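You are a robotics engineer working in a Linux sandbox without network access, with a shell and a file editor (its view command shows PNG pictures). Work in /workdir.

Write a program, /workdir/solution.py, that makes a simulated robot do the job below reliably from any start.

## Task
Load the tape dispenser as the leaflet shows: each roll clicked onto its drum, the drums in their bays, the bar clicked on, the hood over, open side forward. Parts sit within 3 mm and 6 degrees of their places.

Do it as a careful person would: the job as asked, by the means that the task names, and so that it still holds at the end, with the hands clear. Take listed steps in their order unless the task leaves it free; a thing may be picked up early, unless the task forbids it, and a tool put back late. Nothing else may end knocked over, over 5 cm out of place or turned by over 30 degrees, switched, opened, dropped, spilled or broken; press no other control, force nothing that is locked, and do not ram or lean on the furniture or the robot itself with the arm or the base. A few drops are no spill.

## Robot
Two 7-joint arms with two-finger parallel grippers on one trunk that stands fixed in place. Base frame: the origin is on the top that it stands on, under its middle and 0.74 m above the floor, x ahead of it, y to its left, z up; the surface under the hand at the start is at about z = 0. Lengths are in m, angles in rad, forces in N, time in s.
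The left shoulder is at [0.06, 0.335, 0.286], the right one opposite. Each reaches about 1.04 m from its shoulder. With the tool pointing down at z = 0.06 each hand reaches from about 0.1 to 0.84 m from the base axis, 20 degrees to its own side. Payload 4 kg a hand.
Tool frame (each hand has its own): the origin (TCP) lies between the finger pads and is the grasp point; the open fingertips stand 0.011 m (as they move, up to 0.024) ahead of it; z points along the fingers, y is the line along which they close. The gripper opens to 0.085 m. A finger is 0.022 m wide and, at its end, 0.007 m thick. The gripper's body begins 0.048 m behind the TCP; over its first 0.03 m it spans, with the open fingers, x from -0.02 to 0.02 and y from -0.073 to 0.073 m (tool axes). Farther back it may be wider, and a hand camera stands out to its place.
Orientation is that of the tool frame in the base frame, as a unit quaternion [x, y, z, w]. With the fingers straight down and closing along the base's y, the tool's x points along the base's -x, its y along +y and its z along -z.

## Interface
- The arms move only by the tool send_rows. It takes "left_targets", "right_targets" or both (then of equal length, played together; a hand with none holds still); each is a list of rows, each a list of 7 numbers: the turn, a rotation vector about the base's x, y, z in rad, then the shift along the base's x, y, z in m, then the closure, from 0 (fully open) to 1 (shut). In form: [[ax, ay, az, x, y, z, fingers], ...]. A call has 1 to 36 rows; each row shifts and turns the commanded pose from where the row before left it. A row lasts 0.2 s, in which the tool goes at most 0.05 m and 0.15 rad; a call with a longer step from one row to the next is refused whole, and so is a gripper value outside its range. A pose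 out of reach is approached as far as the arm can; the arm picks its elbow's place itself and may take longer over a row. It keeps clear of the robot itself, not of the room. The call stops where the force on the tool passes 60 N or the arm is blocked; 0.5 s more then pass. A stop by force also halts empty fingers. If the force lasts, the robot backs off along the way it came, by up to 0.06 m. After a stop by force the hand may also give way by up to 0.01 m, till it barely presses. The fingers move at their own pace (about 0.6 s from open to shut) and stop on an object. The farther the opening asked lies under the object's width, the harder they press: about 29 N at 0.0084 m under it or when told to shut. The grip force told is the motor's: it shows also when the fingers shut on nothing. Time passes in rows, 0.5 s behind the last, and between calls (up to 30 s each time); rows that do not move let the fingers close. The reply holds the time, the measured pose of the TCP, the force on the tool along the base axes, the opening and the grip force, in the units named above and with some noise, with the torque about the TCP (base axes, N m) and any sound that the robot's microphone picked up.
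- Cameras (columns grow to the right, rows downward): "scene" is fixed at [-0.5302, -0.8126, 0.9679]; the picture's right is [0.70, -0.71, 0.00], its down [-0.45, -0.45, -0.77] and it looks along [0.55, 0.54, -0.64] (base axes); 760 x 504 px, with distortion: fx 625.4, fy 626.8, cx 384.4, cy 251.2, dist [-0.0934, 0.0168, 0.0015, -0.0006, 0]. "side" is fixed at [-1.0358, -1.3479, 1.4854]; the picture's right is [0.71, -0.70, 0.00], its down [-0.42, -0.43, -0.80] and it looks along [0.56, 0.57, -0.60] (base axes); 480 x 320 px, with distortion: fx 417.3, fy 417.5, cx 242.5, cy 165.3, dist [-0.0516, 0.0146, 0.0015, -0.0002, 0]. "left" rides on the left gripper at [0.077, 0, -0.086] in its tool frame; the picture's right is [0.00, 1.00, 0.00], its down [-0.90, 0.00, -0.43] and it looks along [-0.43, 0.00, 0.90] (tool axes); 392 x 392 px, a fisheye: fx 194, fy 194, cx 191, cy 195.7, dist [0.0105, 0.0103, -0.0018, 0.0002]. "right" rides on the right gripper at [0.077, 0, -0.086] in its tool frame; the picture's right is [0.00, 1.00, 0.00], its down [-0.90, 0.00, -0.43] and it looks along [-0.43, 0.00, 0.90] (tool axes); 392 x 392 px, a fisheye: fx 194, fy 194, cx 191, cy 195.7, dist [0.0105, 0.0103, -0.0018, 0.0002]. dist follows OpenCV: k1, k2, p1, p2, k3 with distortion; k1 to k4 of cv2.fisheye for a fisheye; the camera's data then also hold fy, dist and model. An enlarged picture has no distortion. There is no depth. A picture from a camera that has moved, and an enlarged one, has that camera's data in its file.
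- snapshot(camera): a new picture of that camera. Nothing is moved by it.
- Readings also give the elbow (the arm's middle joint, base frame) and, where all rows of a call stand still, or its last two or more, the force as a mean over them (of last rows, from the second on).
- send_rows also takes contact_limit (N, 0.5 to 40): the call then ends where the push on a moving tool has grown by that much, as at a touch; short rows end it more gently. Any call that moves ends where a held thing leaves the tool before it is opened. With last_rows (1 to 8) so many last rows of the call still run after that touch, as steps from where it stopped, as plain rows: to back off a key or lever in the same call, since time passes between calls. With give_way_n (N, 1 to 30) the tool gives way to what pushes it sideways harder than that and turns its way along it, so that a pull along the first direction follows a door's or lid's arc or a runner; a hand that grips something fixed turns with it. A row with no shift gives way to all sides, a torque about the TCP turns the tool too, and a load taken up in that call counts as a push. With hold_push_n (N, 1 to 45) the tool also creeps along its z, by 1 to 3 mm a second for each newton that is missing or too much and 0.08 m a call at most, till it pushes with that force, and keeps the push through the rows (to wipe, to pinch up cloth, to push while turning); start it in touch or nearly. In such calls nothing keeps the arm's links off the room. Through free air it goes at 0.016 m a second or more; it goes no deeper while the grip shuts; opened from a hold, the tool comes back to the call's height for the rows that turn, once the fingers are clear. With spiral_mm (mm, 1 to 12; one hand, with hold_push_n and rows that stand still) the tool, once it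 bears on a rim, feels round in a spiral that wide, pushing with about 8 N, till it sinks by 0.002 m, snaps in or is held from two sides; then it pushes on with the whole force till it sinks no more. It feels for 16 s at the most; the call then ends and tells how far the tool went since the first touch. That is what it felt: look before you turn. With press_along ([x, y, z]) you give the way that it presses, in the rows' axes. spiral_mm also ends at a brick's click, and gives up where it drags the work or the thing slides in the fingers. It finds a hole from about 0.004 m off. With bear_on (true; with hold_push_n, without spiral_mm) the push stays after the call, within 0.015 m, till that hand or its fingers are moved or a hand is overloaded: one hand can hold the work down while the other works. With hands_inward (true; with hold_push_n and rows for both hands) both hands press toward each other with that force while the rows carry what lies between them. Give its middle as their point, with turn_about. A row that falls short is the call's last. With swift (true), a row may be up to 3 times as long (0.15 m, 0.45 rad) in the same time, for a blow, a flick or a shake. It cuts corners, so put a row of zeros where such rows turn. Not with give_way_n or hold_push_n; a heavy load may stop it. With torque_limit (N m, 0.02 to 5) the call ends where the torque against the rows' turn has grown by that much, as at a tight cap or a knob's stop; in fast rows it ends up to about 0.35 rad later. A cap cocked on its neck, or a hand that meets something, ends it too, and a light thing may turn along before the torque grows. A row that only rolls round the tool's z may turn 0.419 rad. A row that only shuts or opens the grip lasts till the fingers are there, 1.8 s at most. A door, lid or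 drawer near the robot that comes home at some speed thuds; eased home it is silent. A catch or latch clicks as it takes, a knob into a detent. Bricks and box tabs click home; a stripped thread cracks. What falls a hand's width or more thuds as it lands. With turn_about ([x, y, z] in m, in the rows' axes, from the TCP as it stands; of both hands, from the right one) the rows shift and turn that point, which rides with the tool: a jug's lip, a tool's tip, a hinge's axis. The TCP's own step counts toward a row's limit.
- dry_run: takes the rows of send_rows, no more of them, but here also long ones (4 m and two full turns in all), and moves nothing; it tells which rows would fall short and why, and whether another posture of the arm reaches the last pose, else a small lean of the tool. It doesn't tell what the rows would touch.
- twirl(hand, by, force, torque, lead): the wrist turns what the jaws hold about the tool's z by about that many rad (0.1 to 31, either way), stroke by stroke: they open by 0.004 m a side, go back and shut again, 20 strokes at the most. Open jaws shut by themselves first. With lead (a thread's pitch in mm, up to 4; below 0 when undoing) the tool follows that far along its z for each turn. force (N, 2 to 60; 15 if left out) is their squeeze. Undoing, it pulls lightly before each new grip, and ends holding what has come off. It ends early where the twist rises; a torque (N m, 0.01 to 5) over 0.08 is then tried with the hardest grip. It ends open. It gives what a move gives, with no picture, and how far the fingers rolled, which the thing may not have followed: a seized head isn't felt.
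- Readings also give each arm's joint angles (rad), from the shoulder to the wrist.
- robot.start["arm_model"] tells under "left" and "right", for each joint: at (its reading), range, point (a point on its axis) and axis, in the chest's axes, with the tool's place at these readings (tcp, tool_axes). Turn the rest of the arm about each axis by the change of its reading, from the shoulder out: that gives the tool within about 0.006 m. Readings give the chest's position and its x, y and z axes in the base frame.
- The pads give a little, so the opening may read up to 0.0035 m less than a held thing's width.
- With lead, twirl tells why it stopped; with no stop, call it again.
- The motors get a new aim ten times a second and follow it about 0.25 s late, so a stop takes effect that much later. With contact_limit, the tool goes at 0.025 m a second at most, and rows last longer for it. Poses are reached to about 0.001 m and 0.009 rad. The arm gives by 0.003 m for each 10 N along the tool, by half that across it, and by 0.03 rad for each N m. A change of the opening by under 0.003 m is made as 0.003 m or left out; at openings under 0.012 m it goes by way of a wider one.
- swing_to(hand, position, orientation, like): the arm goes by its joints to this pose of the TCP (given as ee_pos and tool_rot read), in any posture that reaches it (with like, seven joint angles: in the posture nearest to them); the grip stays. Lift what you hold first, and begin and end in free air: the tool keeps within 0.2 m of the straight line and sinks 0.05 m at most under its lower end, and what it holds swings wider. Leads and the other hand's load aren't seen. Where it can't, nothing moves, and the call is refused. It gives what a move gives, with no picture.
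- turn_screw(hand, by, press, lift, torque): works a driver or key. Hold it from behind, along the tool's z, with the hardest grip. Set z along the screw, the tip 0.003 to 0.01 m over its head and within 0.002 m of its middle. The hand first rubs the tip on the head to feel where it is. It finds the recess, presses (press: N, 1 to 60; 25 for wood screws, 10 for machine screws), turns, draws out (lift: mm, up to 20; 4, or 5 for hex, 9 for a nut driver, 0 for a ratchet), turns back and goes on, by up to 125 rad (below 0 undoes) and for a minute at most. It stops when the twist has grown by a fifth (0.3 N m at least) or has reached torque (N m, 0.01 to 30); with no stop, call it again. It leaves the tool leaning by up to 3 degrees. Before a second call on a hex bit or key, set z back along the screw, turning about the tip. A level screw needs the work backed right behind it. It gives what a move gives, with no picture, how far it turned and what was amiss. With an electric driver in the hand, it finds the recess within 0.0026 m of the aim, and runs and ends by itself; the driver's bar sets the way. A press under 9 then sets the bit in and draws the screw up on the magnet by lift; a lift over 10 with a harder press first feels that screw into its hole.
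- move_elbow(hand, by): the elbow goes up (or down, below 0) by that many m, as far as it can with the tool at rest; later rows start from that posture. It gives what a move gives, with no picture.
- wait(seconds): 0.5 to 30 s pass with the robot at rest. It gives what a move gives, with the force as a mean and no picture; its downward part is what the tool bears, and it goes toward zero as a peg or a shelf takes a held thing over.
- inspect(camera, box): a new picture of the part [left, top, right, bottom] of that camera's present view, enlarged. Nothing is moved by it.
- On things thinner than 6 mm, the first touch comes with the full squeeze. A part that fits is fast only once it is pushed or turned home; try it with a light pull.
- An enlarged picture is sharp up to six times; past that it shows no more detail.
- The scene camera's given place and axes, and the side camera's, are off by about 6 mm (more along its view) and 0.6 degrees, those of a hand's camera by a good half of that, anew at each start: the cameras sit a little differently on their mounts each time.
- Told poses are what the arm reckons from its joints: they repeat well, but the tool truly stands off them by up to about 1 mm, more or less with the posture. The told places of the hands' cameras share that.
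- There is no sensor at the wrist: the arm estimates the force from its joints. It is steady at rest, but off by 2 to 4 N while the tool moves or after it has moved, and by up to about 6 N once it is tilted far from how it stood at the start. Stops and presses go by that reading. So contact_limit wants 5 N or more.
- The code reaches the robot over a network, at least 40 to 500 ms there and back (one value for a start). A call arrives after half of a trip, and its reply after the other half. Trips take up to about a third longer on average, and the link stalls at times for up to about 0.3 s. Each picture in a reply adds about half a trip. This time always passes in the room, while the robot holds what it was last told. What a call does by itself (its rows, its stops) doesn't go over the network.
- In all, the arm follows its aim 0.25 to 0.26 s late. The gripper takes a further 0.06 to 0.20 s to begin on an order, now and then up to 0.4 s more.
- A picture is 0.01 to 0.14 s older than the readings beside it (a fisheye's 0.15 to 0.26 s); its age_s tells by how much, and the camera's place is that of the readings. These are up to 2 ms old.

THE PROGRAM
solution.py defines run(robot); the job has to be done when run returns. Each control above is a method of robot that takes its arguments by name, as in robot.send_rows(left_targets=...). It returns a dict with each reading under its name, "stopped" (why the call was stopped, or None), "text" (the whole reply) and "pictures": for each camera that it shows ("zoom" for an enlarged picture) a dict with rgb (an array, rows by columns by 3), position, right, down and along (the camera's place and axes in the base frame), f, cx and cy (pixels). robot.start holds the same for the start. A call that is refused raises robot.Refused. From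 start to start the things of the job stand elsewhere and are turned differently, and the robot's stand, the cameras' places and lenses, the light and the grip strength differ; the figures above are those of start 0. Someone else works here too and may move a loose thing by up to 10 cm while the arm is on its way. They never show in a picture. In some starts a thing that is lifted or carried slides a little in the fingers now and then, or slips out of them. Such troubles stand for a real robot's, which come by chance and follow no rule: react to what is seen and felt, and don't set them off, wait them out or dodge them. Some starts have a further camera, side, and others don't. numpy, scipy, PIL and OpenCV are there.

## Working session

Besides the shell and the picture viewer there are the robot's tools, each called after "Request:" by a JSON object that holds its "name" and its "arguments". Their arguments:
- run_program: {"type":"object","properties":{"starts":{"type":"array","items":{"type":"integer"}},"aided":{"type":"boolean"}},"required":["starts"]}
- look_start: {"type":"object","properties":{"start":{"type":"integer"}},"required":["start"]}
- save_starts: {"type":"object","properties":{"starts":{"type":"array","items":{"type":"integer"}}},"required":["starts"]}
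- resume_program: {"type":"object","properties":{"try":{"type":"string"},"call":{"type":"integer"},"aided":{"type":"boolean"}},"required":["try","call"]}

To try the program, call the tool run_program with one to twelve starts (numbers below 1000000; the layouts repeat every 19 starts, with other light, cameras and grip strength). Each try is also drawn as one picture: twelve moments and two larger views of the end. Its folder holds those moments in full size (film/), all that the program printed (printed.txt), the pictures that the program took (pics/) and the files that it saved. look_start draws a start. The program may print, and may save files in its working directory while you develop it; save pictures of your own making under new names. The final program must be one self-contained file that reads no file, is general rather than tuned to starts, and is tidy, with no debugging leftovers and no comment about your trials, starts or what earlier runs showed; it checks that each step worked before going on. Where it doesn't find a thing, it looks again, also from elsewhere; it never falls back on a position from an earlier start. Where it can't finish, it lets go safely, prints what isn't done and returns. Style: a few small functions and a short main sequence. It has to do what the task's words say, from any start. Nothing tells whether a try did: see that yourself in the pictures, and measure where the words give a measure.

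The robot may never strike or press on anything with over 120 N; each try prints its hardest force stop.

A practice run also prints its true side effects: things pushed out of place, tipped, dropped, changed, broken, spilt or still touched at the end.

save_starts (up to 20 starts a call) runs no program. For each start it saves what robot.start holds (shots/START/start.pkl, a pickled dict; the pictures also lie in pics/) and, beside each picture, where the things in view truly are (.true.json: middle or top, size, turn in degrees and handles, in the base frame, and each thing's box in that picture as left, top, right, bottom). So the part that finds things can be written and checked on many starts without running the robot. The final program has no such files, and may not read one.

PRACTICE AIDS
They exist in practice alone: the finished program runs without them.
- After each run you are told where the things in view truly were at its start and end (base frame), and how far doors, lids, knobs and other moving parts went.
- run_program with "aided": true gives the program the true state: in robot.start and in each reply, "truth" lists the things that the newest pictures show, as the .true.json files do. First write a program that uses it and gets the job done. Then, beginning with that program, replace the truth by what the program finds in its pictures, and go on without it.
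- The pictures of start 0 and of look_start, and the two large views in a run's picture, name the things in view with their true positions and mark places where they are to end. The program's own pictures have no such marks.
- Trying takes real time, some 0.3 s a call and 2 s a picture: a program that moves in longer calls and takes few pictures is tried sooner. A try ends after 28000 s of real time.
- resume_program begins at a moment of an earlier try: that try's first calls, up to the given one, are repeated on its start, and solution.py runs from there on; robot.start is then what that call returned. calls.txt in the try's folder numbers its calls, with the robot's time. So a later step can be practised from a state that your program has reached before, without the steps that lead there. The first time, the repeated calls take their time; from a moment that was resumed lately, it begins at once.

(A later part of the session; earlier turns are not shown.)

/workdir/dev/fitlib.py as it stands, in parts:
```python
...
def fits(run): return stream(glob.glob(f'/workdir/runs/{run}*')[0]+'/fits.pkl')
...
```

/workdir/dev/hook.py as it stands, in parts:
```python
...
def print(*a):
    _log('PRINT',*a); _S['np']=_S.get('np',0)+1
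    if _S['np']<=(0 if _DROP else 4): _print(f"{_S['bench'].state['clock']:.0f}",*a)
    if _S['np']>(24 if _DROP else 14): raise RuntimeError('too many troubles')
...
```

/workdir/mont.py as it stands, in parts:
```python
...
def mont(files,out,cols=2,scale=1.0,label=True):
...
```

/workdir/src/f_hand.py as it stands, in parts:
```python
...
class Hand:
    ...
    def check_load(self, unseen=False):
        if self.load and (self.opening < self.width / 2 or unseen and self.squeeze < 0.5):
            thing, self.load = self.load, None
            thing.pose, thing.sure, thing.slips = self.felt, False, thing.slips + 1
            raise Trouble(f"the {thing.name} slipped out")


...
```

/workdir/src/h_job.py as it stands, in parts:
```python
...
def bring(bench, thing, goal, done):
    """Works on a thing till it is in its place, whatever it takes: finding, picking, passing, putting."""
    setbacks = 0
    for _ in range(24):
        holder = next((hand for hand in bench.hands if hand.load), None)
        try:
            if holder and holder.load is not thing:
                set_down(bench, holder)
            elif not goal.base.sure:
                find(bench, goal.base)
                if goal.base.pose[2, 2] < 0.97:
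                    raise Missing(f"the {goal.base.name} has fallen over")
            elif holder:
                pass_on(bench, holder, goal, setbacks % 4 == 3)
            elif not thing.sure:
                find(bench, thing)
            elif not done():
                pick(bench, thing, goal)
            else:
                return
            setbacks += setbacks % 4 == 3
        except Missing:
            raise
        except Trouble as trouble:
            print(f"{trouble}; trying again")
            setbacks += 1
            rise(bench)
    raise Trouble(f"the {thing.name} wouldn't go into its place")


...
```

View /workdir/runs/059_start115/film.png

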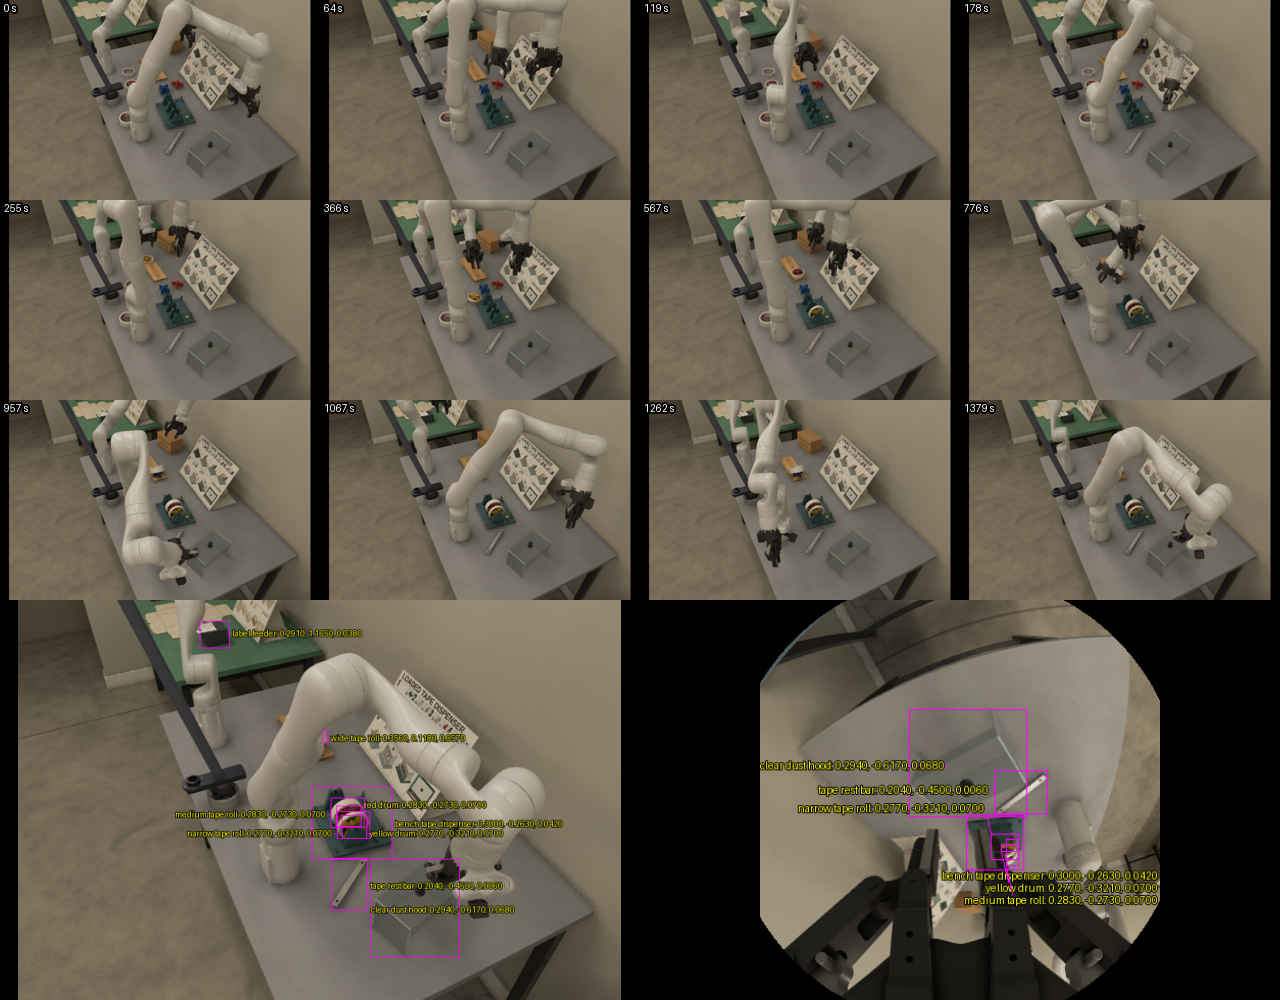

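```bash
cd /workdir && for d in runs/0[3-5]*; do if [ -f $d/log.txt ]; then if ! grep -q DROP $d/log.txt; then n=$(grep -c 'PRINT' $d/log.txt); echo "${d##*/} $(grep PRINT $d/log.txt | sed 's/.*PRINT //; s/; trying again//; s/the //; s/slipped out/SLIP/; s/isn.t where it was/MOVED/' | head -6 | cut -c1-40| tr '\n' '|')"; fi; fi; done 2>/dev/null | awk 'NF>1' | cut -c1-200 | tail -70; ls runs | wc -l
```

```text
030_start39 red drum MOVED|
033_start38 fingers missed the 12 mm roll|
033_start42 red drum SLIP|bar SLIP|
033_start46 36 mm roll SLIP|right hand was held up|blue drum MOVED|loaded blue drum SLIP|fingers missed the bar|
033_start47 red drum MOVED|red drum has fallen over; beginning the |red drum wouldn't go into its place; beg|
039_start45 36 mm roll SLIP|
039_start50 24 mm roll SLIP|
039_start51 24 mm roll MOVED|36 mm roll SLIP|bar SLIP|bar SLIP|
039_start53 fingers missed the 12 mm roll|24 mm roll SLIP|loaded red drum SLIP|no free way for left arm|
044_start52 12 mm roll SLIP|12 mm roll SLIP|12 mm roll SLIP|12 mm roll SLIP|12 mm roll SLIP|12 mm roll SLIP|
044_start55 yellow drum SLIP|bar SLIP|no way to carry bar to its place|bar SLIP|
044_start56 12 mm roll SLIP|12 mm roll SLIP|12 mm roll SLIP|12 mm roll SLIP|12 mm roll SLIP|12 mm roll SLIP|
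044_start58 36 mm roll SLIP|
044_start60 12 mm roll MOVED|
045_start54 loaded blue drum SLIP|
045_start58 36 mm roll SLIP|
045_start61 fingers missed the bar|no way to carry bar to its place|
045_start62 hood MOVED|
045_start63 12 mm roll SLIP|36 mm roll SLIP|
045_start65 fingers missed the 12 mm roll|
047_start66 24 mm roll SLIP|24 mm roll SLIP|fingers missed the blue drum|
047_start68 hood SLIP|
047_start69 red drum MOVED|
047_start72 yellow drum SLIP|
048_start74 12 mm roll SLIP|
048_start80 12 mm roll SLIP|12 mm roll SLIP|12 mm roll SLIP|
048_start82 dispenser MOVED; beginning the step anew|
048_start83 loaded blue drum SLIP|
048_start85 36 mm roll SLIP|36 mm roll SLIP|
050_start76 bar SLIP|bar didn't click, and is to be turned ov|
051_start79 loaded blue drum SLIP|loaded blue drum SLIP|
051_start86 blue drum MOVED|blue drum has fallen over; beginning the|36 mm roll SLIP|
051_start87 dispenser MOVED|
051_start92 blue drum SLIP|bar SLIP|
171
```

```bash
cd /workdir && ls shots dev; cat dev/fitlib.py | head -50; cat dev/res.py; cat dev/body.py
```

```text
dev:
barfit.py
base0.py
body.py
built.py
cal2.py
cockfit.py
disp1.py
e1.py
e2.py
e3.py
e4.py
e5.py
e6.py
e7.py
e8.py
ed.py
errs.py
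ev.sh
fallen.py
final_v1.py
fitlib.py
geofit.py
grips.py
highside.py
hood3.py
hood4.py
hood5.py
hoodset.pkl
hoodset.py
hoodstat.py
hoodtest.py
hoodtest2.py
hoodtest3.py
hoodtest4.py
hoodtomo.py
hoodtomo2.py
hoodviews.pkl
hook.py
inhand.py
kin0.py
lay.py
layouts.pkl
lib.py
m1.py
m14.npy
m14b.npy
m14r.npy
m2.py
m3.py
m4.py
m5.py
meas.py
mem.py
pinch.py
q1.py
q2.py
r1.py
r2.py
r3.py
r4.py
r5.py
res.py
rollbias.py
rollstat.py
shape0.py
sim.py
simall.sh
t1.py
t2.py
t3.py
t4.py
tone.py

shots:
0
1
10
11
12
13
14
15
16
17
18
2
3
4
5
6
7
8
9
import pickle,glob,sys,numpy as np,cv2
exec(''.join(open(f).read() for f in sorted(glob.glob('/workdir/src/*.py'))))
np.set_printoptions(suppress=True,linewidth=200,precision=2)
def stream(p):
    if not __import__("os").path.exists(p): return []
    out=[]
    with open(p,'rb') as f:
        while True:
            try: out.append(pickle.load(f))
            except EOFError: return out
def mkview(d,mounts):
    v=View.__new__(View); vars(v).update(d); v.rgb=cv2.imdecode(d['rgb'],1); v.cache={}; v.mounts=mounts; return v
def fits(run): return stream(glob.glob(f'/workdir/runs/{run}*')[0]+'/fits.pkl')
def stretch(rgb,s=1.5):
    im=cv2.resize(rgb[:,:,::-1],None,fx=s,fy=s,interpolation=cv2.INTER_CUBIC).astype(np.float32)
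    g=cv2.GaussianBlur(im,(0,0),40); return (128+2.5*(im-g)).clip(0,255).astype(np.uint8)
"""res.py RUN CLOCK BODYFILE: builds solution.py that goes on from the first call of RUN ending at or after CLOCK"""
import sys,pickle,base64,glob,os,numpy as np
run,clock,body=sys.argv[1],float(sys.argv[2]),sys.argv[3]
d=glob.glob(f'/workdir/runs/{run}*')[0]
def stream(p):
    out=[]
    with open(p,'rb') as f:
        while True:
            try: out.append(pickle.load(f))
            except EOFError: return out
calls=[l.split() for l in open(d+'/calls.txt')]
n,t=next((int(c[0]),float(c[1])) for c in calls if float(c[1])>=clock-0.051)
if os.path.exists(d+'/state.pkl'):
    S=stream(d+'/state.pkl'); start=S[0]; st=next((s for s in S[1:] if s['clock']>=t-0.12),S[-1])
    later=[s for s in S[1:] if s['clock']<t-0.12]
    if later: st['hands']=[(a[0],*b[1:]) for a,b in zip(later[-1]['hands'],st['hands'])]
else:
    start=pickle.load(open('/workdir/shots/0/start.pkl','rb')); start['pictures']={c:{**p,'rgb':p['rgb'].shape} for c,p in start['pictures'].items()}
    F=stream(d+'/fits.pkl')[57]
    st=dict(things={k:(p,p is not None) for k,p in F['things'].items()},mounts=F['mounts'],floor=0.125,hands=[(0.03,None,None,0),(0.0303,None,None,0)])
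src=''.join(open(f).read() for f in sorted(glob.glob('/workdir/src/*.py')))+open('/workdir/dev/hook.py').read()
src+=f"""
import base64
_start,_st=_pk.loads(base64.b64decode({base64.b64encode(pickle.dumps((start,st)))!r}))
{open(body).read()}
def _run(robot):
    now=dict(robot.start)
    for p in _start['pictures'].values(): p['rgb']=np.zeros(p['rgb'],np.uint8)
    robot.start=_start; b=Bench(robot); b.state.update(now); b.floor=_st['floor']; b.mounts.update(_st['mounts']); _S['bench']=b
    for n,(p,s) in _st['things'].items(): b.things[n].pose,b.things[n].sure,b.things[n].identified=p,s,True
    for h,(a,l,g,w) in zip(b.hands,_st['hands']): h.asked,h.load,h.grip,h.width=a,l and b.things[l],g,w
    for h in b.hands:
        if h.load: h.grasp=min(h.load.grasps,key=lambda g:abs(g.width-h.width)+np.linalg.norm((g.tool-inverse(h.grip))[:3,3]))
    body(b)
"""
open('/workdir/solution.py','w').write(src); print(os.path.basename(d),'call',n,'at',t)
def body(b):
    insist(b,fit_bar); clear_hands(b)
```

```bash
cd /workdir && for s in 110 111 118; do ls runs/059_start$s/film | tr '\n' ' '; echo; grep -n 'hood' runs/059_start$s/log.txt | grep -E 'fit#' | tail -2 | cut -c1-200; done; cat mont.py; sed -n '/1030\.[0-9]/,/1060\.[0-9]/p' runs/059_start111/log.txt | cut -c1-170 | head -30
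```

```text
00_0s.png 01_67s.png 02_112s.png 03_165s.png 04_245s.png 05_354s.png 06_545s.png 07_765s.png 08_997s.png 09_1165s.png 10_1362s.png 11_1534s.png 
656: 1282.9   fit#219 hood r1 share 0.49 d [-0.54  0.46 -1.07] 0.8deg err [ 0.3  -0.57  0.02] tilt 1.2/1 yaw 134.7/134.0 0.1s
657: 1282.9   fit#220 hood r1 share 0.48 d [-0.57  0.43 -1.11] 0.9deg err [ 0.27 -0.61 -0.02] tilt 1.2/1 yaw 134.7/134.0 0.1s
00_0s.png 01_64s.png 02_120s.png 03_181s.png 04_262s.png 05_376s.png 06_600s.png 07_833s.png 08_1031s.png 09_1172s.png 10_1379s.png 11_1556s.png 
890: 1555.6   fit#341 hood l3 share 0.26 d [-0.78 -6.23  8.47] 10.8deg err [  -8.06 1219.03   49.6 ] tilt 119.1/90 yaw -9.4/-7.0 0.2s
893: 1555.6   fit#342 hood l3 share 0.39 d [ 0.32  2.3  -4.4 ] 2.5deg err [  11.96 1281.77   34.77] tilt 119.5/90 yaw -174.8/-7.0 0.2s
00_0s.png 01_81s.png 02_134s.png 03_283s.png 04_441s.png 05_677s.png 06_940s.png 07_1116s.png 08_1382s.png 09_1891s.png 10_2176s.png 11_2474s.png 
1239: 2473.2   fit#485 hood l3 share 0.25 d [ 1.84 -1.6   5.05] 4.9deg err [-617.4  1098.35   64.17] tilt 35.2/90 yaw -32.4/-11.0 0.2s
1242: 2473.2   fit#486 hood l3 share 0.32 d [ 2.29  3.56 -1.72] 3.9deg err [-615.48 1112.18   65.14] tilt 36.8/90 yaw 80.0/-11.0 0.2s
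import sys,cv2,numpy as np
def mont(files,out,cols=2,scale=1.0,label=True):
    ims=[cv2.imread(f) if isinstance(f,str) else f for f in files]
    ims=[cv2.resize(i,None,fx=scale,fy=scale,interpolation=cv2.INTER_CUBIC if scale>1 else cv2.INTER_AREA) for i in ims]
    h=max(i.shape[0] for i in ims); w=max(i.shape[1] for i in ims)
    rows=(len(ims)+cols-1)//cols
    M=np.zeros((h*rows,w*cols,3),np.uint8)
    for k,i in enumerate(ims):
        i=i.copy()
        if label and isinstance(files[k],str): cv2.putText(i,files[k].split('/')[-1][:-4],(3,14),0,0.5,(0,255,255),1)
        M[k//cols*h:k//cols*h+i.shape[0],k%cols*w:k%cols*w+i.shape[1]]=i
    cv2.imwrite(out,M)
if __name__=='__main__':
    mont(sys.argv[4:],sys.argv[1],int(sys.argv[2]),float(sys.argv[3]))
```

```bash
cd /workdir && python3 mont.py view/m.png 2 0.9 runs/059_start110/film/11_*.png runs/059_start111/film/11_*.png runs/059_start118/film/11_*.png runs/059_start111/film/08_*.png; awk '$1>=1015 && $1<=1062' runs/059_start111/log.txt | cut -c1-190 | head -30; awk '$1>=1905 && $1<=1946' runs/059_start118/log.txt | cut -c1-190 | head -20
```

```text
 1018.3   fit#187 dispenser r1 share 0.50 d [-0.98  0.35 -0.48] 0.3deg err [-1.09 -0.08  0.42] tilt 0.5/0 yaw 28.2/28.0 0.1s
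 1018.3   fit#188 dispenser r1 share 0.48 d [-1.1   0.57 -0.63] 0.2deg err [-1.21  0.13  0.27] tilt 0.4/0 yaw 28.3/28.0 0.1s
 1019.6 sink off [ 0.75  0.07 51.48] [ 0.27  0.2  -0.  ]
 1024.3    ! send_rows stopped in row 20 (right hand): the force on the tool changed by as much as was asked; the  
 1024.3  -> sink True off [0.55 0.07 5.88] [ 0.17 -0.41  0.1 ] F [-0.4, -1.0, -0.8]
 1026.7    ! send_rows  snap 
 1027.6    ! send_rows stopped in row 3 (right hand): the held thing left the tool; the commanded pose is now the  
 1028.7  -> press click True
 1028.7   offsets hood 232.7 -15.1 35.5
 1028.7 pick hood
 1031.2 travel right [-0.51  0.1   0.    1.87 -0.    1.17 -0.4 ] [ 0.35 -0.49  0.27] 0deg
 1034.6   fit#189 hood r1 share 0.81 d [-2.23  0.31  0.49] 0.5deg err [-1.86  0.15 -0.79] tilt 0.4/0 yaw -7.4/-8.0 0.1s
 1036.5   fit#190 hood r1 share 0.71 d [ 1.71 -0.27 -0.22] 0.6deg err [-0.15 -0.12 -1.  ] tilt 0.3/0 yaw -7.3/-8.0 0.1s
 1036.5   fit#191 hood r1 share 0.71 d [ 1.74 -0.29 -0.07] 0.7deg err [-0.12 -0.15 -0.85] tilt 0.4/0 yaw -7.3/-8.0 0.1s
 1036.5   fit#192 hood r1 share 0.71 d [ 1.74 -0.3  -0.05] 0.7deg err [-0.12 -0.15 -0.84] tilt 0.4/0 yaw -7.3/-8.0 0.1s
 1039.0   hold off [ 0.93 -0.6   0.06] [-0.49  0.3   0.02  2.12 -0.01  0.71 -0.39]
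 1040.1   width right 35.9/0.2 -> 19.1/28.6
 1043.1    ! send_rows stopped in row 7 (right hand): the held thing left the tool; the commanded pose is now the  
 1043.1 PRINT the hood slipped out; trying again
 1043.1 find hood
 1043.1 travel right [-0.48 -0.08 -0.    2.05 -0.    1.17 -0.15] [ 0.29 -0.45  0.27] 0deg
 1045.3 travel right [-1.63  0.2  -0.    2.14 -0.71  1.24 -1.23] [ 0.24 -0.57  0.25] 42deg
 1049.9 travel left [ 0.99  0.7  -0.02  1.32 -0.77  0.68 -1.08] [ 0.32 -0.34  0.24] 42deg
 1054.7 travel right [-0.91  0.85 -0.    0.98 -0.34  1.96 -0.95] [ 0.41 -0.62  0.25] 42deg
 1059.2   cands [(0.094, 0.17, -0.39), (0.087, 0.22, -0.43), (0.081, 0.11, -0.23), (0.072, 0.2, -0.39)] 1.0s
 1059.2 examine hood [ 0.17 -0.39  0.14]
 1059.2 travel right [-0.37 -0.02 -0.    1.91 -0.12  1.61 -1.46] [ 0.24 -0.36  0.32] 22deg
 1905.5   fit#333 hood r1 share 0.73 d [ 0.41 -0.85  0.51] 0.2deg err [-0.6   0.23 -0.91] tilt 0.1/0 yaw -16.0/-16.0 0.1s
 1907.9   fit#334 hood r1 share 0.72 d [ 0.37 -0.23 -0.15] 0.2deg err [-0.23 -0.01 -1.07] tilt 0.3/0 yaw -16.1/-16.0 0.1s
 1907.9   fit#335 hood r1 share 0.72 d [ 0.37 -0.24 -0.13] 0.2deg err [-0.23 -0.01 -1.04] tilt 0.3/0 yaw -16.1/-16.0 0.0s
 1907.9   fit#336 hood r1 share 0.72 d [ 0.37 -0.24 -0.14] 0.2deg err [-0.23 -0.01 -1.05] tilt 0.3/0 yaw -16.1/-16.0 0.0s
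 1911.2   hold off [-0.48  0.12 -0.01] [ 0.16  0.55 -0.02  1.68  0.01  0.92  1.36]
 1912.6   width right 36.0/0.1 -> 19.5/41.6
 1916.6 DROP hood [ 0.52 -0.25  0.2 ] 0deg
 1919.5 PRINT the hood slipped out; trying again
 1919.5 find hood
 1919.5 travel right [ 0.02  0.44  0.    1.4  -0.    1.3   1.87] [ 0.54 -0.32  0.27] 0deg
 1922.5 travel right [-0.8   0.24 -0.    2.25 -0.83  1.07  0.62] [ 0.37 -0.36  0.21] 42deg
 1928.3 travel left [ 0.44  0.62 -0.01  1.49 -0.86  1.01 -0.56] [ 0.49 -0.1   0.24] 42deg
 1932.7 travel right [0.99 0.13 0.   2.23 1.01 0.88 1.55] [ 0.41 -0.17  0.25] 42deg
 1944.3   cands [(0.148, 0.24, -0.01), (0.093, 0.26, -0.54), (0.082, 0.32, -0.01), (0.079, 0.33, -0.46)] 0.9s
 1944.3 examine hood [ 0.24 -0.01  0.11]
 1944.3 travel left [ 0.57  0.06 -0.    1.95 -0.38  1.27  0.23] [0.23 0.09 0.28] 22deg
```

View /workdir/view/m.png

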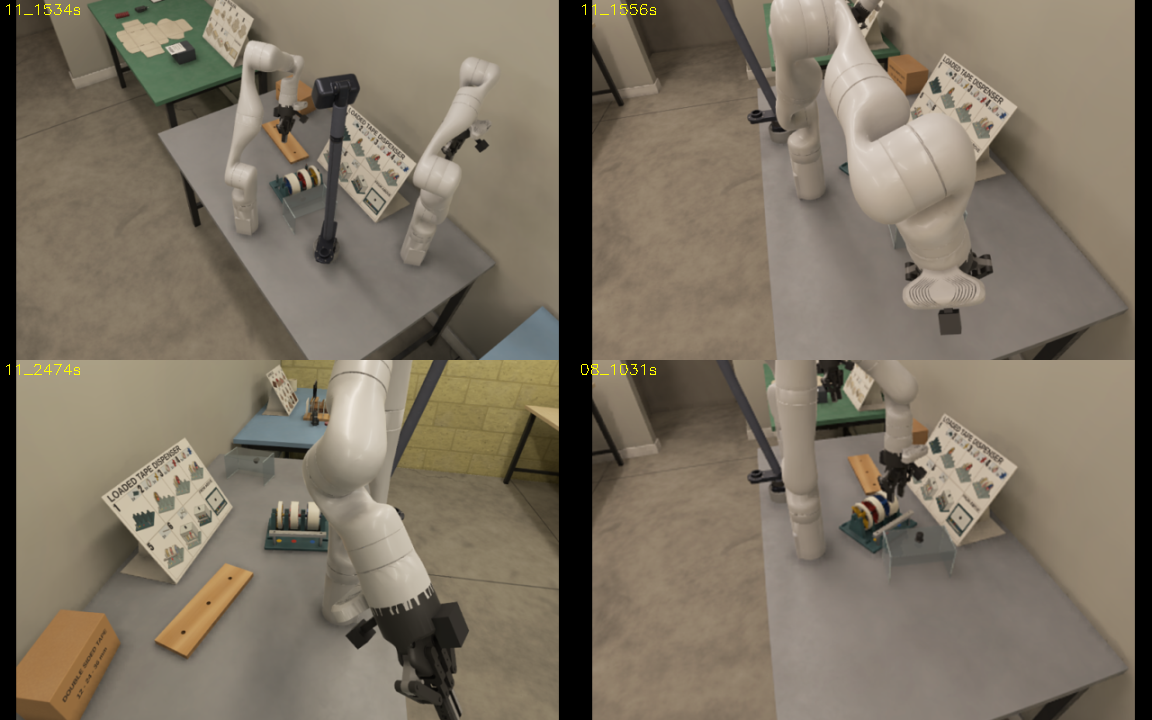

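```bash
cd /workdir && cat > /tmp/a.py <<'E'
exec(open('dev/fitlib.py').read())
import json,os
from mont import mont
ims=[]
for run,t0 in (('059_start111',1043),('059_start118',1919.5),('059_start110',1287.4)):
    d='runs/'+run
    calls=[l.split() for l in open(d+'/calls.txt')]
    print([c[:3] for c in calls if t0<=float(c[1])<t0+26 and c[2] in('snapshot','inspect')])
    print(sorted(os.listdir(d+'/pics'))[-4:])
    F=[f for f in fits(run) if f['name']=='hood']
    print(F[-1]['truth'])
E
PYTHONPATH=. python3 /tmp/a.py; head -3 runs/059_start111/calls.txt
```

```text
1 2.2 s send_rows
2 3.0 s send_rows
3 5.1 s swing_toTraceback (most recent call last):
  File "/tmp/a.py", line 1, in <module>
    exec(open('dev/fitlib.py').read())
    ~~~~^^^^^^^^^^^^^^^^^^^^^^^^^^^^^^
  File "<string>", line 1, in <module>
ModuleNotFoundError: No module named 'cv2'
```

```bash
cd /workdir && sed -i 's/c\[2\] in/c[3] in/; s/c\[:3\]/c[:2]+c[3:]/' /tmp/a.py && sed -i '1i import sys; sys.path.insert(0,"/workdir")' /tmp/a.py && python3 /tmp/a.py; ls runs/059_start111/pics | wc -l
```

```text
[['531', '1045.3', 'snapshot'], ['533', '1049.9', 'snapshot'], ['535', '1054.8', 'snapshot'], ['537', '1059.2', 'snapshot'], ['540', '1068.0', 'inspect']]
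['788_zoom.json', '788_zoom.png', '791_zoom.json', '791_zoom.png']
{'name': 'clear dust hood', 'centre': [0.337, -0.59, 0.055], 'size': [0.184, 0.11, 0.135], 'yaw': -7.0, 'tilt': 90, 'foot_top_z': [0.0, 0.11]}
[['924', '1923.0', 'snapshot'], ['926', '1928.5', 'snapshot'], ['928', '1932.9', 'snapshot'], ['932', '1944.6', 'snapshot']]
['997_right.json', '997_right.png', '999_zoom.json', '999_zoom.png']
{'name': 'clear dust hood', 'centre': [0.491, -0.377, 0.055], 'size': [0.184, 0.11, 0.135], 'yaw': -11.0, 'tilt': 90, 'foot_top_z': [0.0, 0.11]}
[['612', '1305.4', 'inspect'], ['614', '1307.8', 'inspect']]
['772_zoom.json', '772_zoom.png', '775_zoom.json', '775_zoom.png']
{'name': 'clear dust hood', 'centre': [0.118, 0.05, 0.199], 'size': [0.184, 0.11, 0.135], 'yaw': 134.0, 'tilt': 1, 'foot_top_z': [0.13, 0.268]}
472
```

```bash
cd /workdir && python3 mont.py view/m.png 4 0.95 runs/059_start111/pics/53[1357]_*.png runs/059_start118/pics/92[468]_*.png runs/059_start118/pics/932_*.png; ls runs/059_start111/pics/53*
```

```text
runs/059_start111/pics/530_zoom.json
runs/059_start111/pics/530_zoom.png
runs/059_start111/pics/533_zoom.json
runs/059_start111/pics/533_zoom.png[ WARN:0@0.013] global loadsave.cpp:275 findDecoder imread_('runs/059_start118/pics/92[468]_*.png'): can't open/read file: check file path/integrity
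Traceback (most recent call last):
  File "/workdir/mont.py", line 14, in <module>
    mont(sys.argv[4:],sys.argv[1],int(sys.argv[2]),float(sys.argv[3]))
    ~~~~^^^^^^^^^^^^^^^^^^^^^^^^^^^^^^^^^^^^^^^^^^^^^^^^^^^^^^^^^^^^^^
  File "/workdir/mont.py", line 4, in mont
    ims=[cv2.resize(i,None,fx=scale,fy=scale,interpolation=cv2.INTER_CUBIC if scale>1 else cv2.INTER_AREA) for i in ims]
         ~~~~~~~~~~^^^^^^^^^^^^^^^^^^^^^^^^^^^^^^^^^^^^^^^^^^^^^^^^^^^^^^^^^^^^^^^^^^^^^^^^^^^^^^^^^^^^^^^
cv2.error: OpenCV(4.12.0) /io/opencv/modules/imgproc/src/resize.cpp:4208: error: (-215:Assertion failed) !ssize.empty() in function 'resize'
```

View /workdir/view/m.png

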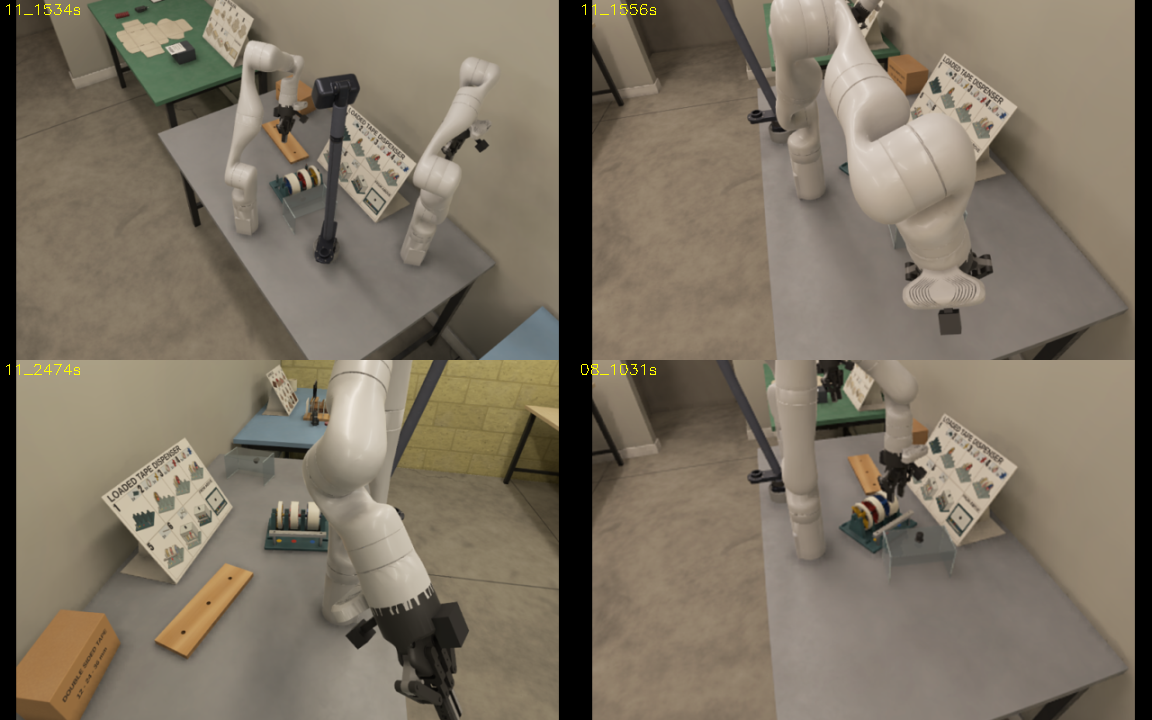

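```bash
cd /workdir && cat runs/059_start111/pics/533_zoom.json | tr -d '\n ' | cut -c1-500; echo; python3 - <<'E'
import glob,sys
sys.path.insert(0,'.')
from mont import mont
out=[]
for run,t0 in (('059_start111',1043),('059_start118',1919.5)):
    d='runs/'+run
    calls=[l.split() for l in open(d+'/calls.txt')]
    pc=[c for c in calls if c[3] in('snapshot','inspect')]
    files=sorted(glob.glob(d+'/pics/*.png'),key=lambda f:int(f.split('/')[-1].split('_')[0]))
    files=[f for f in files if not f.split('/')[-1].startswith('000')]
    print(len(pc),len(files))
    sel=[f for c,f in zip(pc,files) if float(c[1])>t0][:4]; print(sel); out+=sel
mont(out,'view/m.png',4,0.95)
E
```

```text
{"position":[0.2822,-0.8331,0.1328],"right":[-0.9294,0.3691,-0.0044],"down":[0.2769,0.705,0.653],"along":[0.2441,0.6057,-0.7573],"f":309.4,"cx":213.4,"cy":287.3,"age_s":0.213}

232 232
['runs/059_start111/pics/581_right.png', 'runs/059_start111/pics/583_right.png', 'runs/059_start111/pics/585_left.png', 'runs/059_start111/pics/587_right.png']
320 320
['runs/059_start118/pics/989_right.png', 'runs/059_start118/pics/991_right.png', 'runs/059_start118/pics/993_left.png', 'runs/059_start118/pics/997_right.png']
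```

View /workdir/view/m.png

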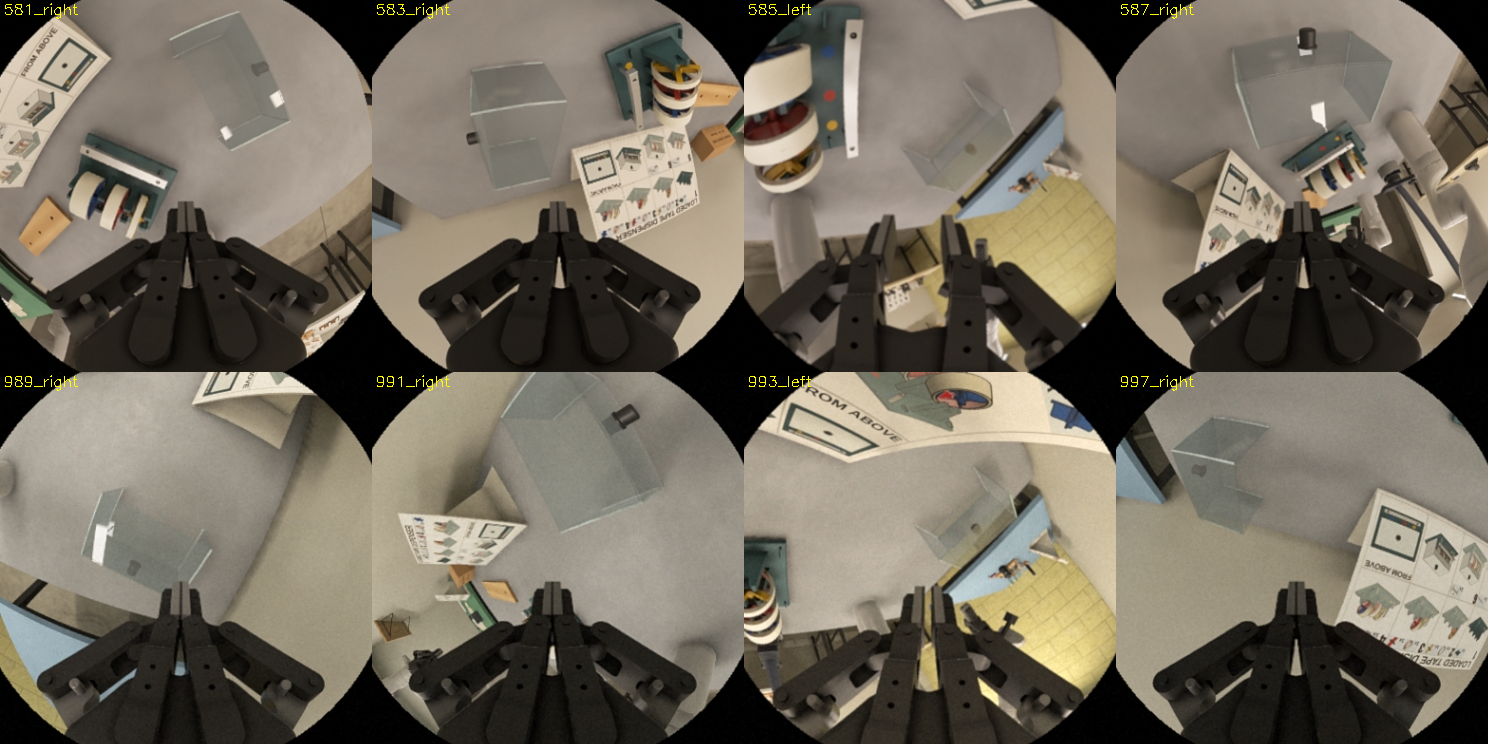

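```bash
cd /workdir && awk '$1>=318 && $1<=600' runs/059_start116/log.txt | grep -v -E 'travel|judge|cands|\* [lr]' | cut -c1-175 | awk '!/fit#/ || (NR%2==0)' | head -75
```

```text
  320.1 DROP 12 mm roll [0.35 0.69 0.13] 0deg
  324.1 locate_load 8.8 0.1
  324.1   fit#54 12 mm roll l1 share 0.34 d [-5.68 -4.85 11.1 ] 45.9deg err [ -2.43  -8.21 109.31] tilt 45.6/12 yaw -45.8/-55.0 0.1s
  324.1 PRINT the 12 mm roll slipped out; trying again
  326.3 find 12 mm roll
  346.2 examine 12 mm roll [0.35 0.7  0.05]
  367.0   fit#55 12 mm roll l3 share 0.74 d [ -0.39   0.92 -16.43] 12.0deg err [-0.96  1.16  0.27] tilt 11.1/12 yaw 5.1/-55.0 0.2s
  367.0   fit#57 12 mm roll l3 share 0.76 d [-0.27  0.11 -0.92] 6.0deg err [-0.94  1.14  0.22] tilt 11.1/12 yaw -85.8/-55.0 0.2s
  367.0   fit#59 12 mm roll l3 share 0.76 d [-0.28  0.42 -1.43] 4.2deg err [-0.93  1.14  0.22] tilt 11.2/12 yaw 96.9/-55.0 0.2s
  367.0   fit#61 12 mm roll l3 share 0.76 d [ 0.22 -0.11 -1.15] 7.1deg err [-0.95  1.13  0.23] tilt 11.1/12 yaw 5.3/-55.0 0.2s
  367.0   fit#63 12 mm roll l3 share 0.75 d [-0.72  0.04 -0.86] 5.5deg err [-0.93  1.16  0.19] tilt 11.2/12 yaw -106.7/-55.0 0.2s
  367.0 study 12 mm roll [0.35 0.7  0.03]
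  367.0   fit#64 12 mm roll l3 share 0.76 d [ 0.    0.01 -0.  ] 4.9deg err [-0.94  1.15  0.22] tilt 11.2/12 yaw -90.7/-55.0 0.2s
  367.0  -> study True
  367.0   offsets 12 mm roll 6.5 1.7 11.1
  367.0 press 12 mm roll
  377.8   fit#65 yellow drum l1 share 0.84 d [0.49 0.05 0.29] 0.2deg err [-0.07  1.4   0.78] tilt 0.8/0 yaw 90.0/-135.0 0.1s
  379.7 sink off [-0.13  0.   50.77] [-0.04 -0.04 -0.42]
  384.8  -> sink True off [-0.23  0.   -0.83] [-0.03 -0.04  0.04] F [0.2, 0.1, 0.0]
  392.0    ! send_rows stopped in row 3 (left hand): the held thing left the tool; the commanded pose is now the   
  393.6  -> press click False
  393.6 PRINT the 12 mm roll didn't click; beginning the step anew
  395.2 find board
  395.2 study board [0.35 0.59 0.01]
  398.2   fit#66 board l1 share 0.92 d [ 0.06  0.12 -1.02] 0.5deg err [-0.99  1.69 -0.63] tilt 0.5/0 yaw 89.9/-90.0 0.1s
  398.2  -> study True
  398.2 find yellow drum
  398.2 study yellow drum [0.35 0.69 0.02]
  401.3   fit#67 yellow drum l1 share 0.86 d [-0.9   0.35  0.59] 1.3deg err [-0.97  0.75  1.37] tilt 0.5/0 yaw 91.2/-134.0 0.1s
  401.3  -> study True
  401.3   offsets yellow drum 102.0 2.0 0.0
  401.3   offsets yellow drum 0.4 2.3 0.0
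  401.3   offsets yellow drum 102.0 2.0 0.0
  401.3 pick yellow drum
  412.2   fit#68 yellow drum l1 share 0.84 d [ 0.14  0.04 -0.71] 0.7deg err [-0.83  0.79  0.66] tilt 0.8/0 yaw 91.2/-134.0 0.1s
  418.6   hold off [-0.37 -0.1  -0.22] [-0.88  0.69 -0.    1.77  0.04  0.68  1.61]
  420.1   width left 27.6/0.1 -> 10.0/33.9
  424.2 put yellow drum left
  426.8 DROP yellow drum [0.35 0.59 0.13] 0deg
  429.6 PRINT the yellow drum slipped out; trying again
  429.6 find yellow drum
  456.5 examine yellow drum [0.39 0.56 0.04]
  483.0   fit#71 yellow drum l3 share 0.75 d [-0.19  0.27  0.18] 0.8deg err [-0.98  1.11  0.39] tilt 27.8/28 yaw 67.9/-152.0 0.2s
  483.0   fit#73 yellow drum l3 share 0.74 d [-0.03 -0.17 -0.46] 2.1deg err [-0.98  1.11  0.39] tilt 27.8/28 yaw 67.9/-152.0 0.2s
  483.0   fit#75 yellow drum l3 share 0.75 d [ 0.14 -0.26 -0.51] 2.7deg err [-0.99  1.11  0.39] tilt 27.8/28 yaw 67.9/-152.0 0.2s
  483.0   fit#77 yellow drum l3 share 0.75 d [-0.07 -0.27 -0.3 ] 0.5deg err [-0.98  1.11  0.39] tilt 27.8/28 yaw -16.7/-152.0 0.2s
  483.0 study yellow drum [0.39 0.56 0.03]
  483.0  -> study True
  483.0   offsets yellow drum 42.9 11.0 27.6
  483.0 pick yellow drum
  489.8   width left 0.0/27.9 -> 28.0/0.0
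  497.7   fit#80 yellow drum l1 share 0.74 d [-0.07 -0.23 -0.28] 0.5deg err [-1.06  0.88  0.11] tilt 27.4/28 yaw 68.0/-152.0 0.1s
  503.9   hold off [-0.05 -0.29 -0.26] [-0.41  0.67  0.07  1.82  0.2   0.83 -1.72]
  505.3   width left 28.0/0.1 -> 10.0/33.2
  509.7 put yellow drum left
  514.2 locate_load 10.0 33.7
  514.2   fit#82 yellow drum l1 share 0.74 d [-0.03  0.28 -0.38] 0.6deg err [-0.97  1.52  0.18] tilt 0.4/1 yaw 89.4/-135.0 0.1s
  514.2   fit#84 board l1 share 0.70 d [-0.1  -0.3   0.13] 0.3deg err [-1.09  1.38 -0.49] tilt 0.2/0 yaw 89.9/-90.0 0.1s
  518.6 sink off [ 0.82  0.35 91.61] [ 0.12 -0.47  0.06]
  526.6  -> sink True off [0.12 0.85 0.11] [ 0.   -0.16  0.07] F [0.2, -0.7, 5.9]
  526.6 locate_load 10.0 34.1
  526.6   fit#85 yellow drum l1 share 0.79 d [ 0.44 -0.06  0.24] 0.8deg err [-0.37  1.25  0.81] tilt 0.7/1 yaw 90.1/-135.0 0.1s
  531.1 sink off [-0.85 -1.19 17.46] [-0.26  0.16 -0.25]
  532.7    ! send_rows stopped in row 3 (left hand): the force on the tool changed by as much as was asked; the c  
  534.4    ! send_rows stopped in row 4 (left hand): the force on the tool changed by as much as was asked; the c  
  534.4  -> sink False off [-0.65 -0.59 12.96] [-0.32  0.31 -0.27] F [2.0, 0.1, -0.1]
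  535.5 locate_load 10.0 34.3
  535.5   fit#88 board l1 share 0.76 d [-0.2  -0.05  0.23] 0.1deg err [-1.77  1.44 -0.23] tilt 0.3/0 yaw 89.6/-90.0 0.1s
  539.1 sink off [ 0.34  0.29 19.45] [-0.06  0.12  0.01]
  541.0    ! send_rows stopped in row 5 (left hand): the force on the tool changed by as much as was asked; the c  
  542.8    ! send_rows stopped in row 5 (left hand): the force on the tool changed by as much as was asked; the c  
  542.8  -> sink False off [ 0.64  0.99 10.65] [-0.06  0.12 -0.1 ] F [-0.1, 0.4, 0.6]
  544.0 locate_load 10.0 33.9
  544.0   fit#89 yellow drum l1 share 0.83 d [ 1.58 -2.55  0.1 ] 13.7deg err [-1.32  1.43  1.02] tilt 13.2/13 yaw 84.4/-140.0 0.1s
  546.7 sink off [-0.08  0.4  19.49] [-0.06  0.02  0.05]
```

```bash
cd /workdir && awk '$1>=270 && $1<=455' runs/059_start112/log.txt | grep -v -E 'travel|judge|cands|\* [lr]' | cut -c1-165 | head -70
```

```text
  271.2 locate_load 8.2 2.3
  271.2   fit#57 12 mm roll l1 share 0.79 d [ 0.45 -0.52 -1.05] 0.7deg err [ 1.28 -1.02 -1.69] tilt 1.1/0 yaw 15.7/49.0 0.1s
  271.2   fit#58 yellow drum l1 share 0.76 d [-0.52  0.21 -0.57] 0.3deg err [ 0.17  0.77 -0.05] tilt 0.5/0 yaw 45.6/0.0 0.1s
  273.4 DROP 12 mm roll [0.36 0.49 0.13] 1deg
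  276.8 sink off [ 0.96 -0.02 84.14] [-0.1  -0.01 -0.04]
  284.4  -> sink True off [ 0.26  0.08 -0.26] [-0.1  -0.01 -0.04] F [-2.5, -0.4, 1.7]
  284.4 locate_load 8.2 0.1
  284.4   fit#59 12 mm roll l1 share 0.52 d [ -1.04   3.51 -14.04] 8.3deg err [ 4.42 -2.69 -0.33] tilt 8.3/11 yaw 18.1/47.0 0.1s
  284.4   fit#60 12 mm roll l1 share 0.95 d [ -3.41   3.39 -17.  ] 12.3deg err [ 2.04 -2.82 -3.3 ] tilt 12.6/11 yaw 16.1/47.0 0.1s
  284.4   fit#61 yellow drum l1 share 0.67 d [-0.12  0.83  0.04] 0.6deg err [ 1.04  1.59 -0.01] tilt 0.4/0 yaw 46.2/1.0 0.1s
  284.4   fit#62 yellow drum l1 share 0.69 d [-0.18  1.04  0.17] 0.7deg err [0.99 1.8  0.11] tilt 0.4/0 yaw 46.2/1.0 0.1s
  286.3 sink off [-0.19 -0.06 -0.08] [ 0.11 -0.31 -0.03]
  287.1  -> sink True off [ 0.01 -0.06 -1.28] [-0.14  0.11  0.07] F [-1.1, 0.2, 0.8]
  291.1   fit#63 12 mm roll l1 share 0.41 d [-2.37  0.09 -0.87] 2.4deg err [ 2.7  -5.32 -5.88] tilt 2.7/11 yaw 16.2/47.0 0.1s
  291.1   fit#64 12 mm roll l1 share 0.40 d [-2.45  0.2  -1.61] 2.2deg err [ 2.62 -5.2  -5.63] tilt 2.6/11 yaw 16.2/47.0 0.1s
  291.1   fit#65 12 mm roll l1 share 0.87 d [-4.93  5.58  2.66] 12.7deg err [ 0.14  0.18 -2.35] tilt 12.6/11 yaw 15.8/47.0 0.1s
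  291.1   offsets 12 mm roll 7.4 -0.3 12.7
  291.1 press 12 mm roll
  296.5   fit#66 yellow drum l1 share 0.72 d [ 0.12 -0.3   0.43] 0.3deg err [1.16 1.29 0.42] tilt 0.4/0 yaw 46.3/1.0 0.1s
  297.7 sink off [ 0.13 -0.08 50.64] [ 0.17 -0.06 -0.21]
  302.6  -> sink True off [-0.47  0.32  0.04] [ 0.16  0.26 -0.21] F [-0.9, 0.4, 2.8]
  308.4    ! send_rows stopped in row 2 (left hand): the held thing left the tool; the commanded pose is now the   
  309.8  -> press click False
  309.8 PRINT the 12 mm roll didn't click; beginning the step anew
  311.4 find board
  311.4 study board [0.36 0.39 0.01]
  314.6   fit#67 board l1 share 0.91 d [-2.62 -0.49 -0.55] 0.4deg err [-0.94  0.3  -0.89] tilt 0.1/0 yaw 90.9/-90.0 0.0s
  314.6  -> study True
  314.6 find yellow drum
  314.6 study yellow drum [0.36 0.49 0.02]
  317.4   fit#68 yellow drum l1 share 0.58 d [-15.03   2.56   7.84] 21.7deg err [ 0.13 -0.15 -1.74] tilt 17.2/19 yaw 60.5/14.0 0.1s
  322.2   fit#69 yellow drum l2 share 0.52 d [-14.44   3.47   9.04] 22.7deg err [ 0.72  0.76 -0.55] tilt 18.6/19 yaw 60.4/14.0 0.2s
  322.2  -> study True
  322.2   offsets yellow drum 12.5 10.3 18.7
  322.2   offsets yellow drum 12.5 10.3 18.7
  322.2 pick yellow drum
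  330.9   fit#70 yellow drum l1 share 0.60 d [-0.29 -1.4   0.91] 0.5deg err [ 0.43 -0.64  0.37] tilt 18.2/19 yaw 60.5/14.0 0.1s
  330.9   fit#71 yellow drum l1 share 0.59 d [-0.24 -1.3   1.26] 0.6deg err [ 0.48 -0.54  0.72] tilt 18.2/19 yaw 60.4/14.0 0.1s
  330.9   fit#72 yellow drum l1 share 0.59 d [-0.24 -1.29  1.28] 0.6deg err [ 0.49 -0.53  0.73] tilt 18.2/19 yaw 60.4/14.0 0.1s
  333.1   fit#73 yellow drum l1 share 0.57 d [-0.07 -0.2   0.45] 0.3deg err [ 0.36 -0.84  0.81] tilt 18.1/19 yaw 60.4/14.0 0.1s
  333.1   fit#74 yellow drum l1 share 0.58 d [-0.08 -0.2   0.5 ] 0.8deg err [ 0.35 -0.84  0.86] tilt 17.8/19 yaw 60.4/14.0 0.1s
  333.1   fit#75 yellow drum l1 share 0.57 d [-0.1  -0.23  0.46] 0.9deg err [ 0.33 -0.87  0.83] tilt 17.7/19 yaw 60.5/14.0 0.1s
  336.0   hold off [ 0.19  0.25 -0.44] [-0.78  0.47 -0.09  2.27 -0.31  0.41  0.24]
  337.2   width left 27.9/0.0 -> 9.9/44.0
  341.1 put yellow drum left
  346.3 locate_load 9.9 43.8
  346.3   fit#76 yellow drum l1 share 0.50 d [ 0.3   1.31 -1.45] 5.3deg err [ 1.05  0.15 -0.26] tilt 5.4/5 yaw 121.4/76.0 0.1s
  346.3   fit#77 yellow drum l1 share 0.51 d [ 0.3   1.38 -1.36] 6.0deg err [ 1.05  0.22 -0.17] tilt 6.2/5 yaw 121.5/76.0 0.1s
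  346.3   fit#78 board l1 share 0.80 d [ 1.84 -0.08  0.3 ] 0.3deg err [ 0.9   0.22 -0.59] tilt 0.2/0 yaw 90.7/-90.0 0.1s
  348.5 DROP yellow drum [0.35 0.49 0.13] 0deg
  352.1 sink off [-0.7   0.32 90.95] [0.02 0.21 0.33]
  360.0 PRINT the yellow drum slipped out; trying again
  362.4 find yellow drum
  362.4 study yellow drum [0.35 0.49 0.04]
  362.4   fit#79 yellow drum l1 share 0.67 d [  0.61   0.91 -11.38] 9.2deg err [0.16 2.44 3.22] tilt 1.2/0 yaw 111.2/66.0 0.1s
  366.1   fit#80 yellow drum l2 share 0.64 d [  0.95  -0.59 -15.73] 9.3deg err [ 0.5   0.94 -1.12] tilt 1.1/0 yaw 111.2/66.0 0.1s
  366.1  -> study True
  366.1   offsets yellow drum 1.0 -0.3 0.9
  366.1 find 12 mm roll
  366.1 study 12 mm roll [0.35 0.5  0.03]
  366.1   fit#81 12 mm roll l1 share 0.94 d [ -0.68 -11.27   0.45] 20.6deg err [ 0.46  0.91 -1.9 ] tilt 10.7/11 yaw 18.2/114.0 0.1s
  366.1  -> study True
  366.1   offsets 12 mm roll 7.3 1.2 11.7
  366.1 press 12 mm roll
  368.5   width left 0.0/35.4 -> 74.1/0.0
  373.0   fit#82 yellow drum l1 share 0.78 d [-0.19 -0.49  1.09] 0.3deg err [ 0.32  0.45 -0.03] tilt 0.9/0 yaw 111.2/66.0 0.1s
  374.3 sink off [ 0.12  0.25 51.29] [-0.22  0.02 -0.28]
  378.4    ! send_rows stopped in row 17 (left hand): the force on the tool changed by as much as was asked; the   
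  380.1    ! send_rows stopped in row 6 (left hand): the force on the tool changed by as much as was asked; the c  
  380.1  -> sink True off [-0.08  0.15  8.99] [ 0.36  0.39 -0.13] F [-0.3, -1.3, 3.1]
```

```bash
cd /workdir && python3 - <<'E'
import glob,re,collections
rows=[]
for d in sorted(glob.glob('runs/0[3-5]*')):
    try: L=open(d+'/log.txt').read().split('\n')
    except: continue
    last=None;pr=None
    for l in L:
        m=re.search(r'offsets (\d+) mm roll (\S+) (\S+) (\S+)',l)
        if m: last=(int(m[1]),*map(float,m.groups()[1:]))
        if re.search(r' press \d+ mm roll',l): pr=last
        m=re.search(r'-> press click (\w+)',l)
        if m and pr: rows.append((*pr,m[1],d[5:])); pr=None
print(len(rows))
for r in sorted(rows,key=lambda r:-r[1]):
    if r[1]>2.6 or r[3]>5 or r[4]=='False': print(r)
E
```

```text
218
(36, 14.9, 23.1, 22.4, 'False', '032_start26')
(12, 7.4, -0.3, 12.7, 'False', '059_start112')
(36, 7.3, 23.1, 22.2, 'False', '031_start26')
(12, 7.3, 1.2, 11.7, 'False', '059_start112')
(12, 6.5, 1.7, 11.1, 'False', '059_start116')
(36, 4.8, -28.0, 0.2, 'True', '048_start80')
(24, 2.8, -15.4, 0.2, 'True', '048_start80')
(24, 2.7, -15.3, 0.1, 'True', '039_start48')
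(36, 1.1, -8.0, 11.2, 'True', '033_start43')
```

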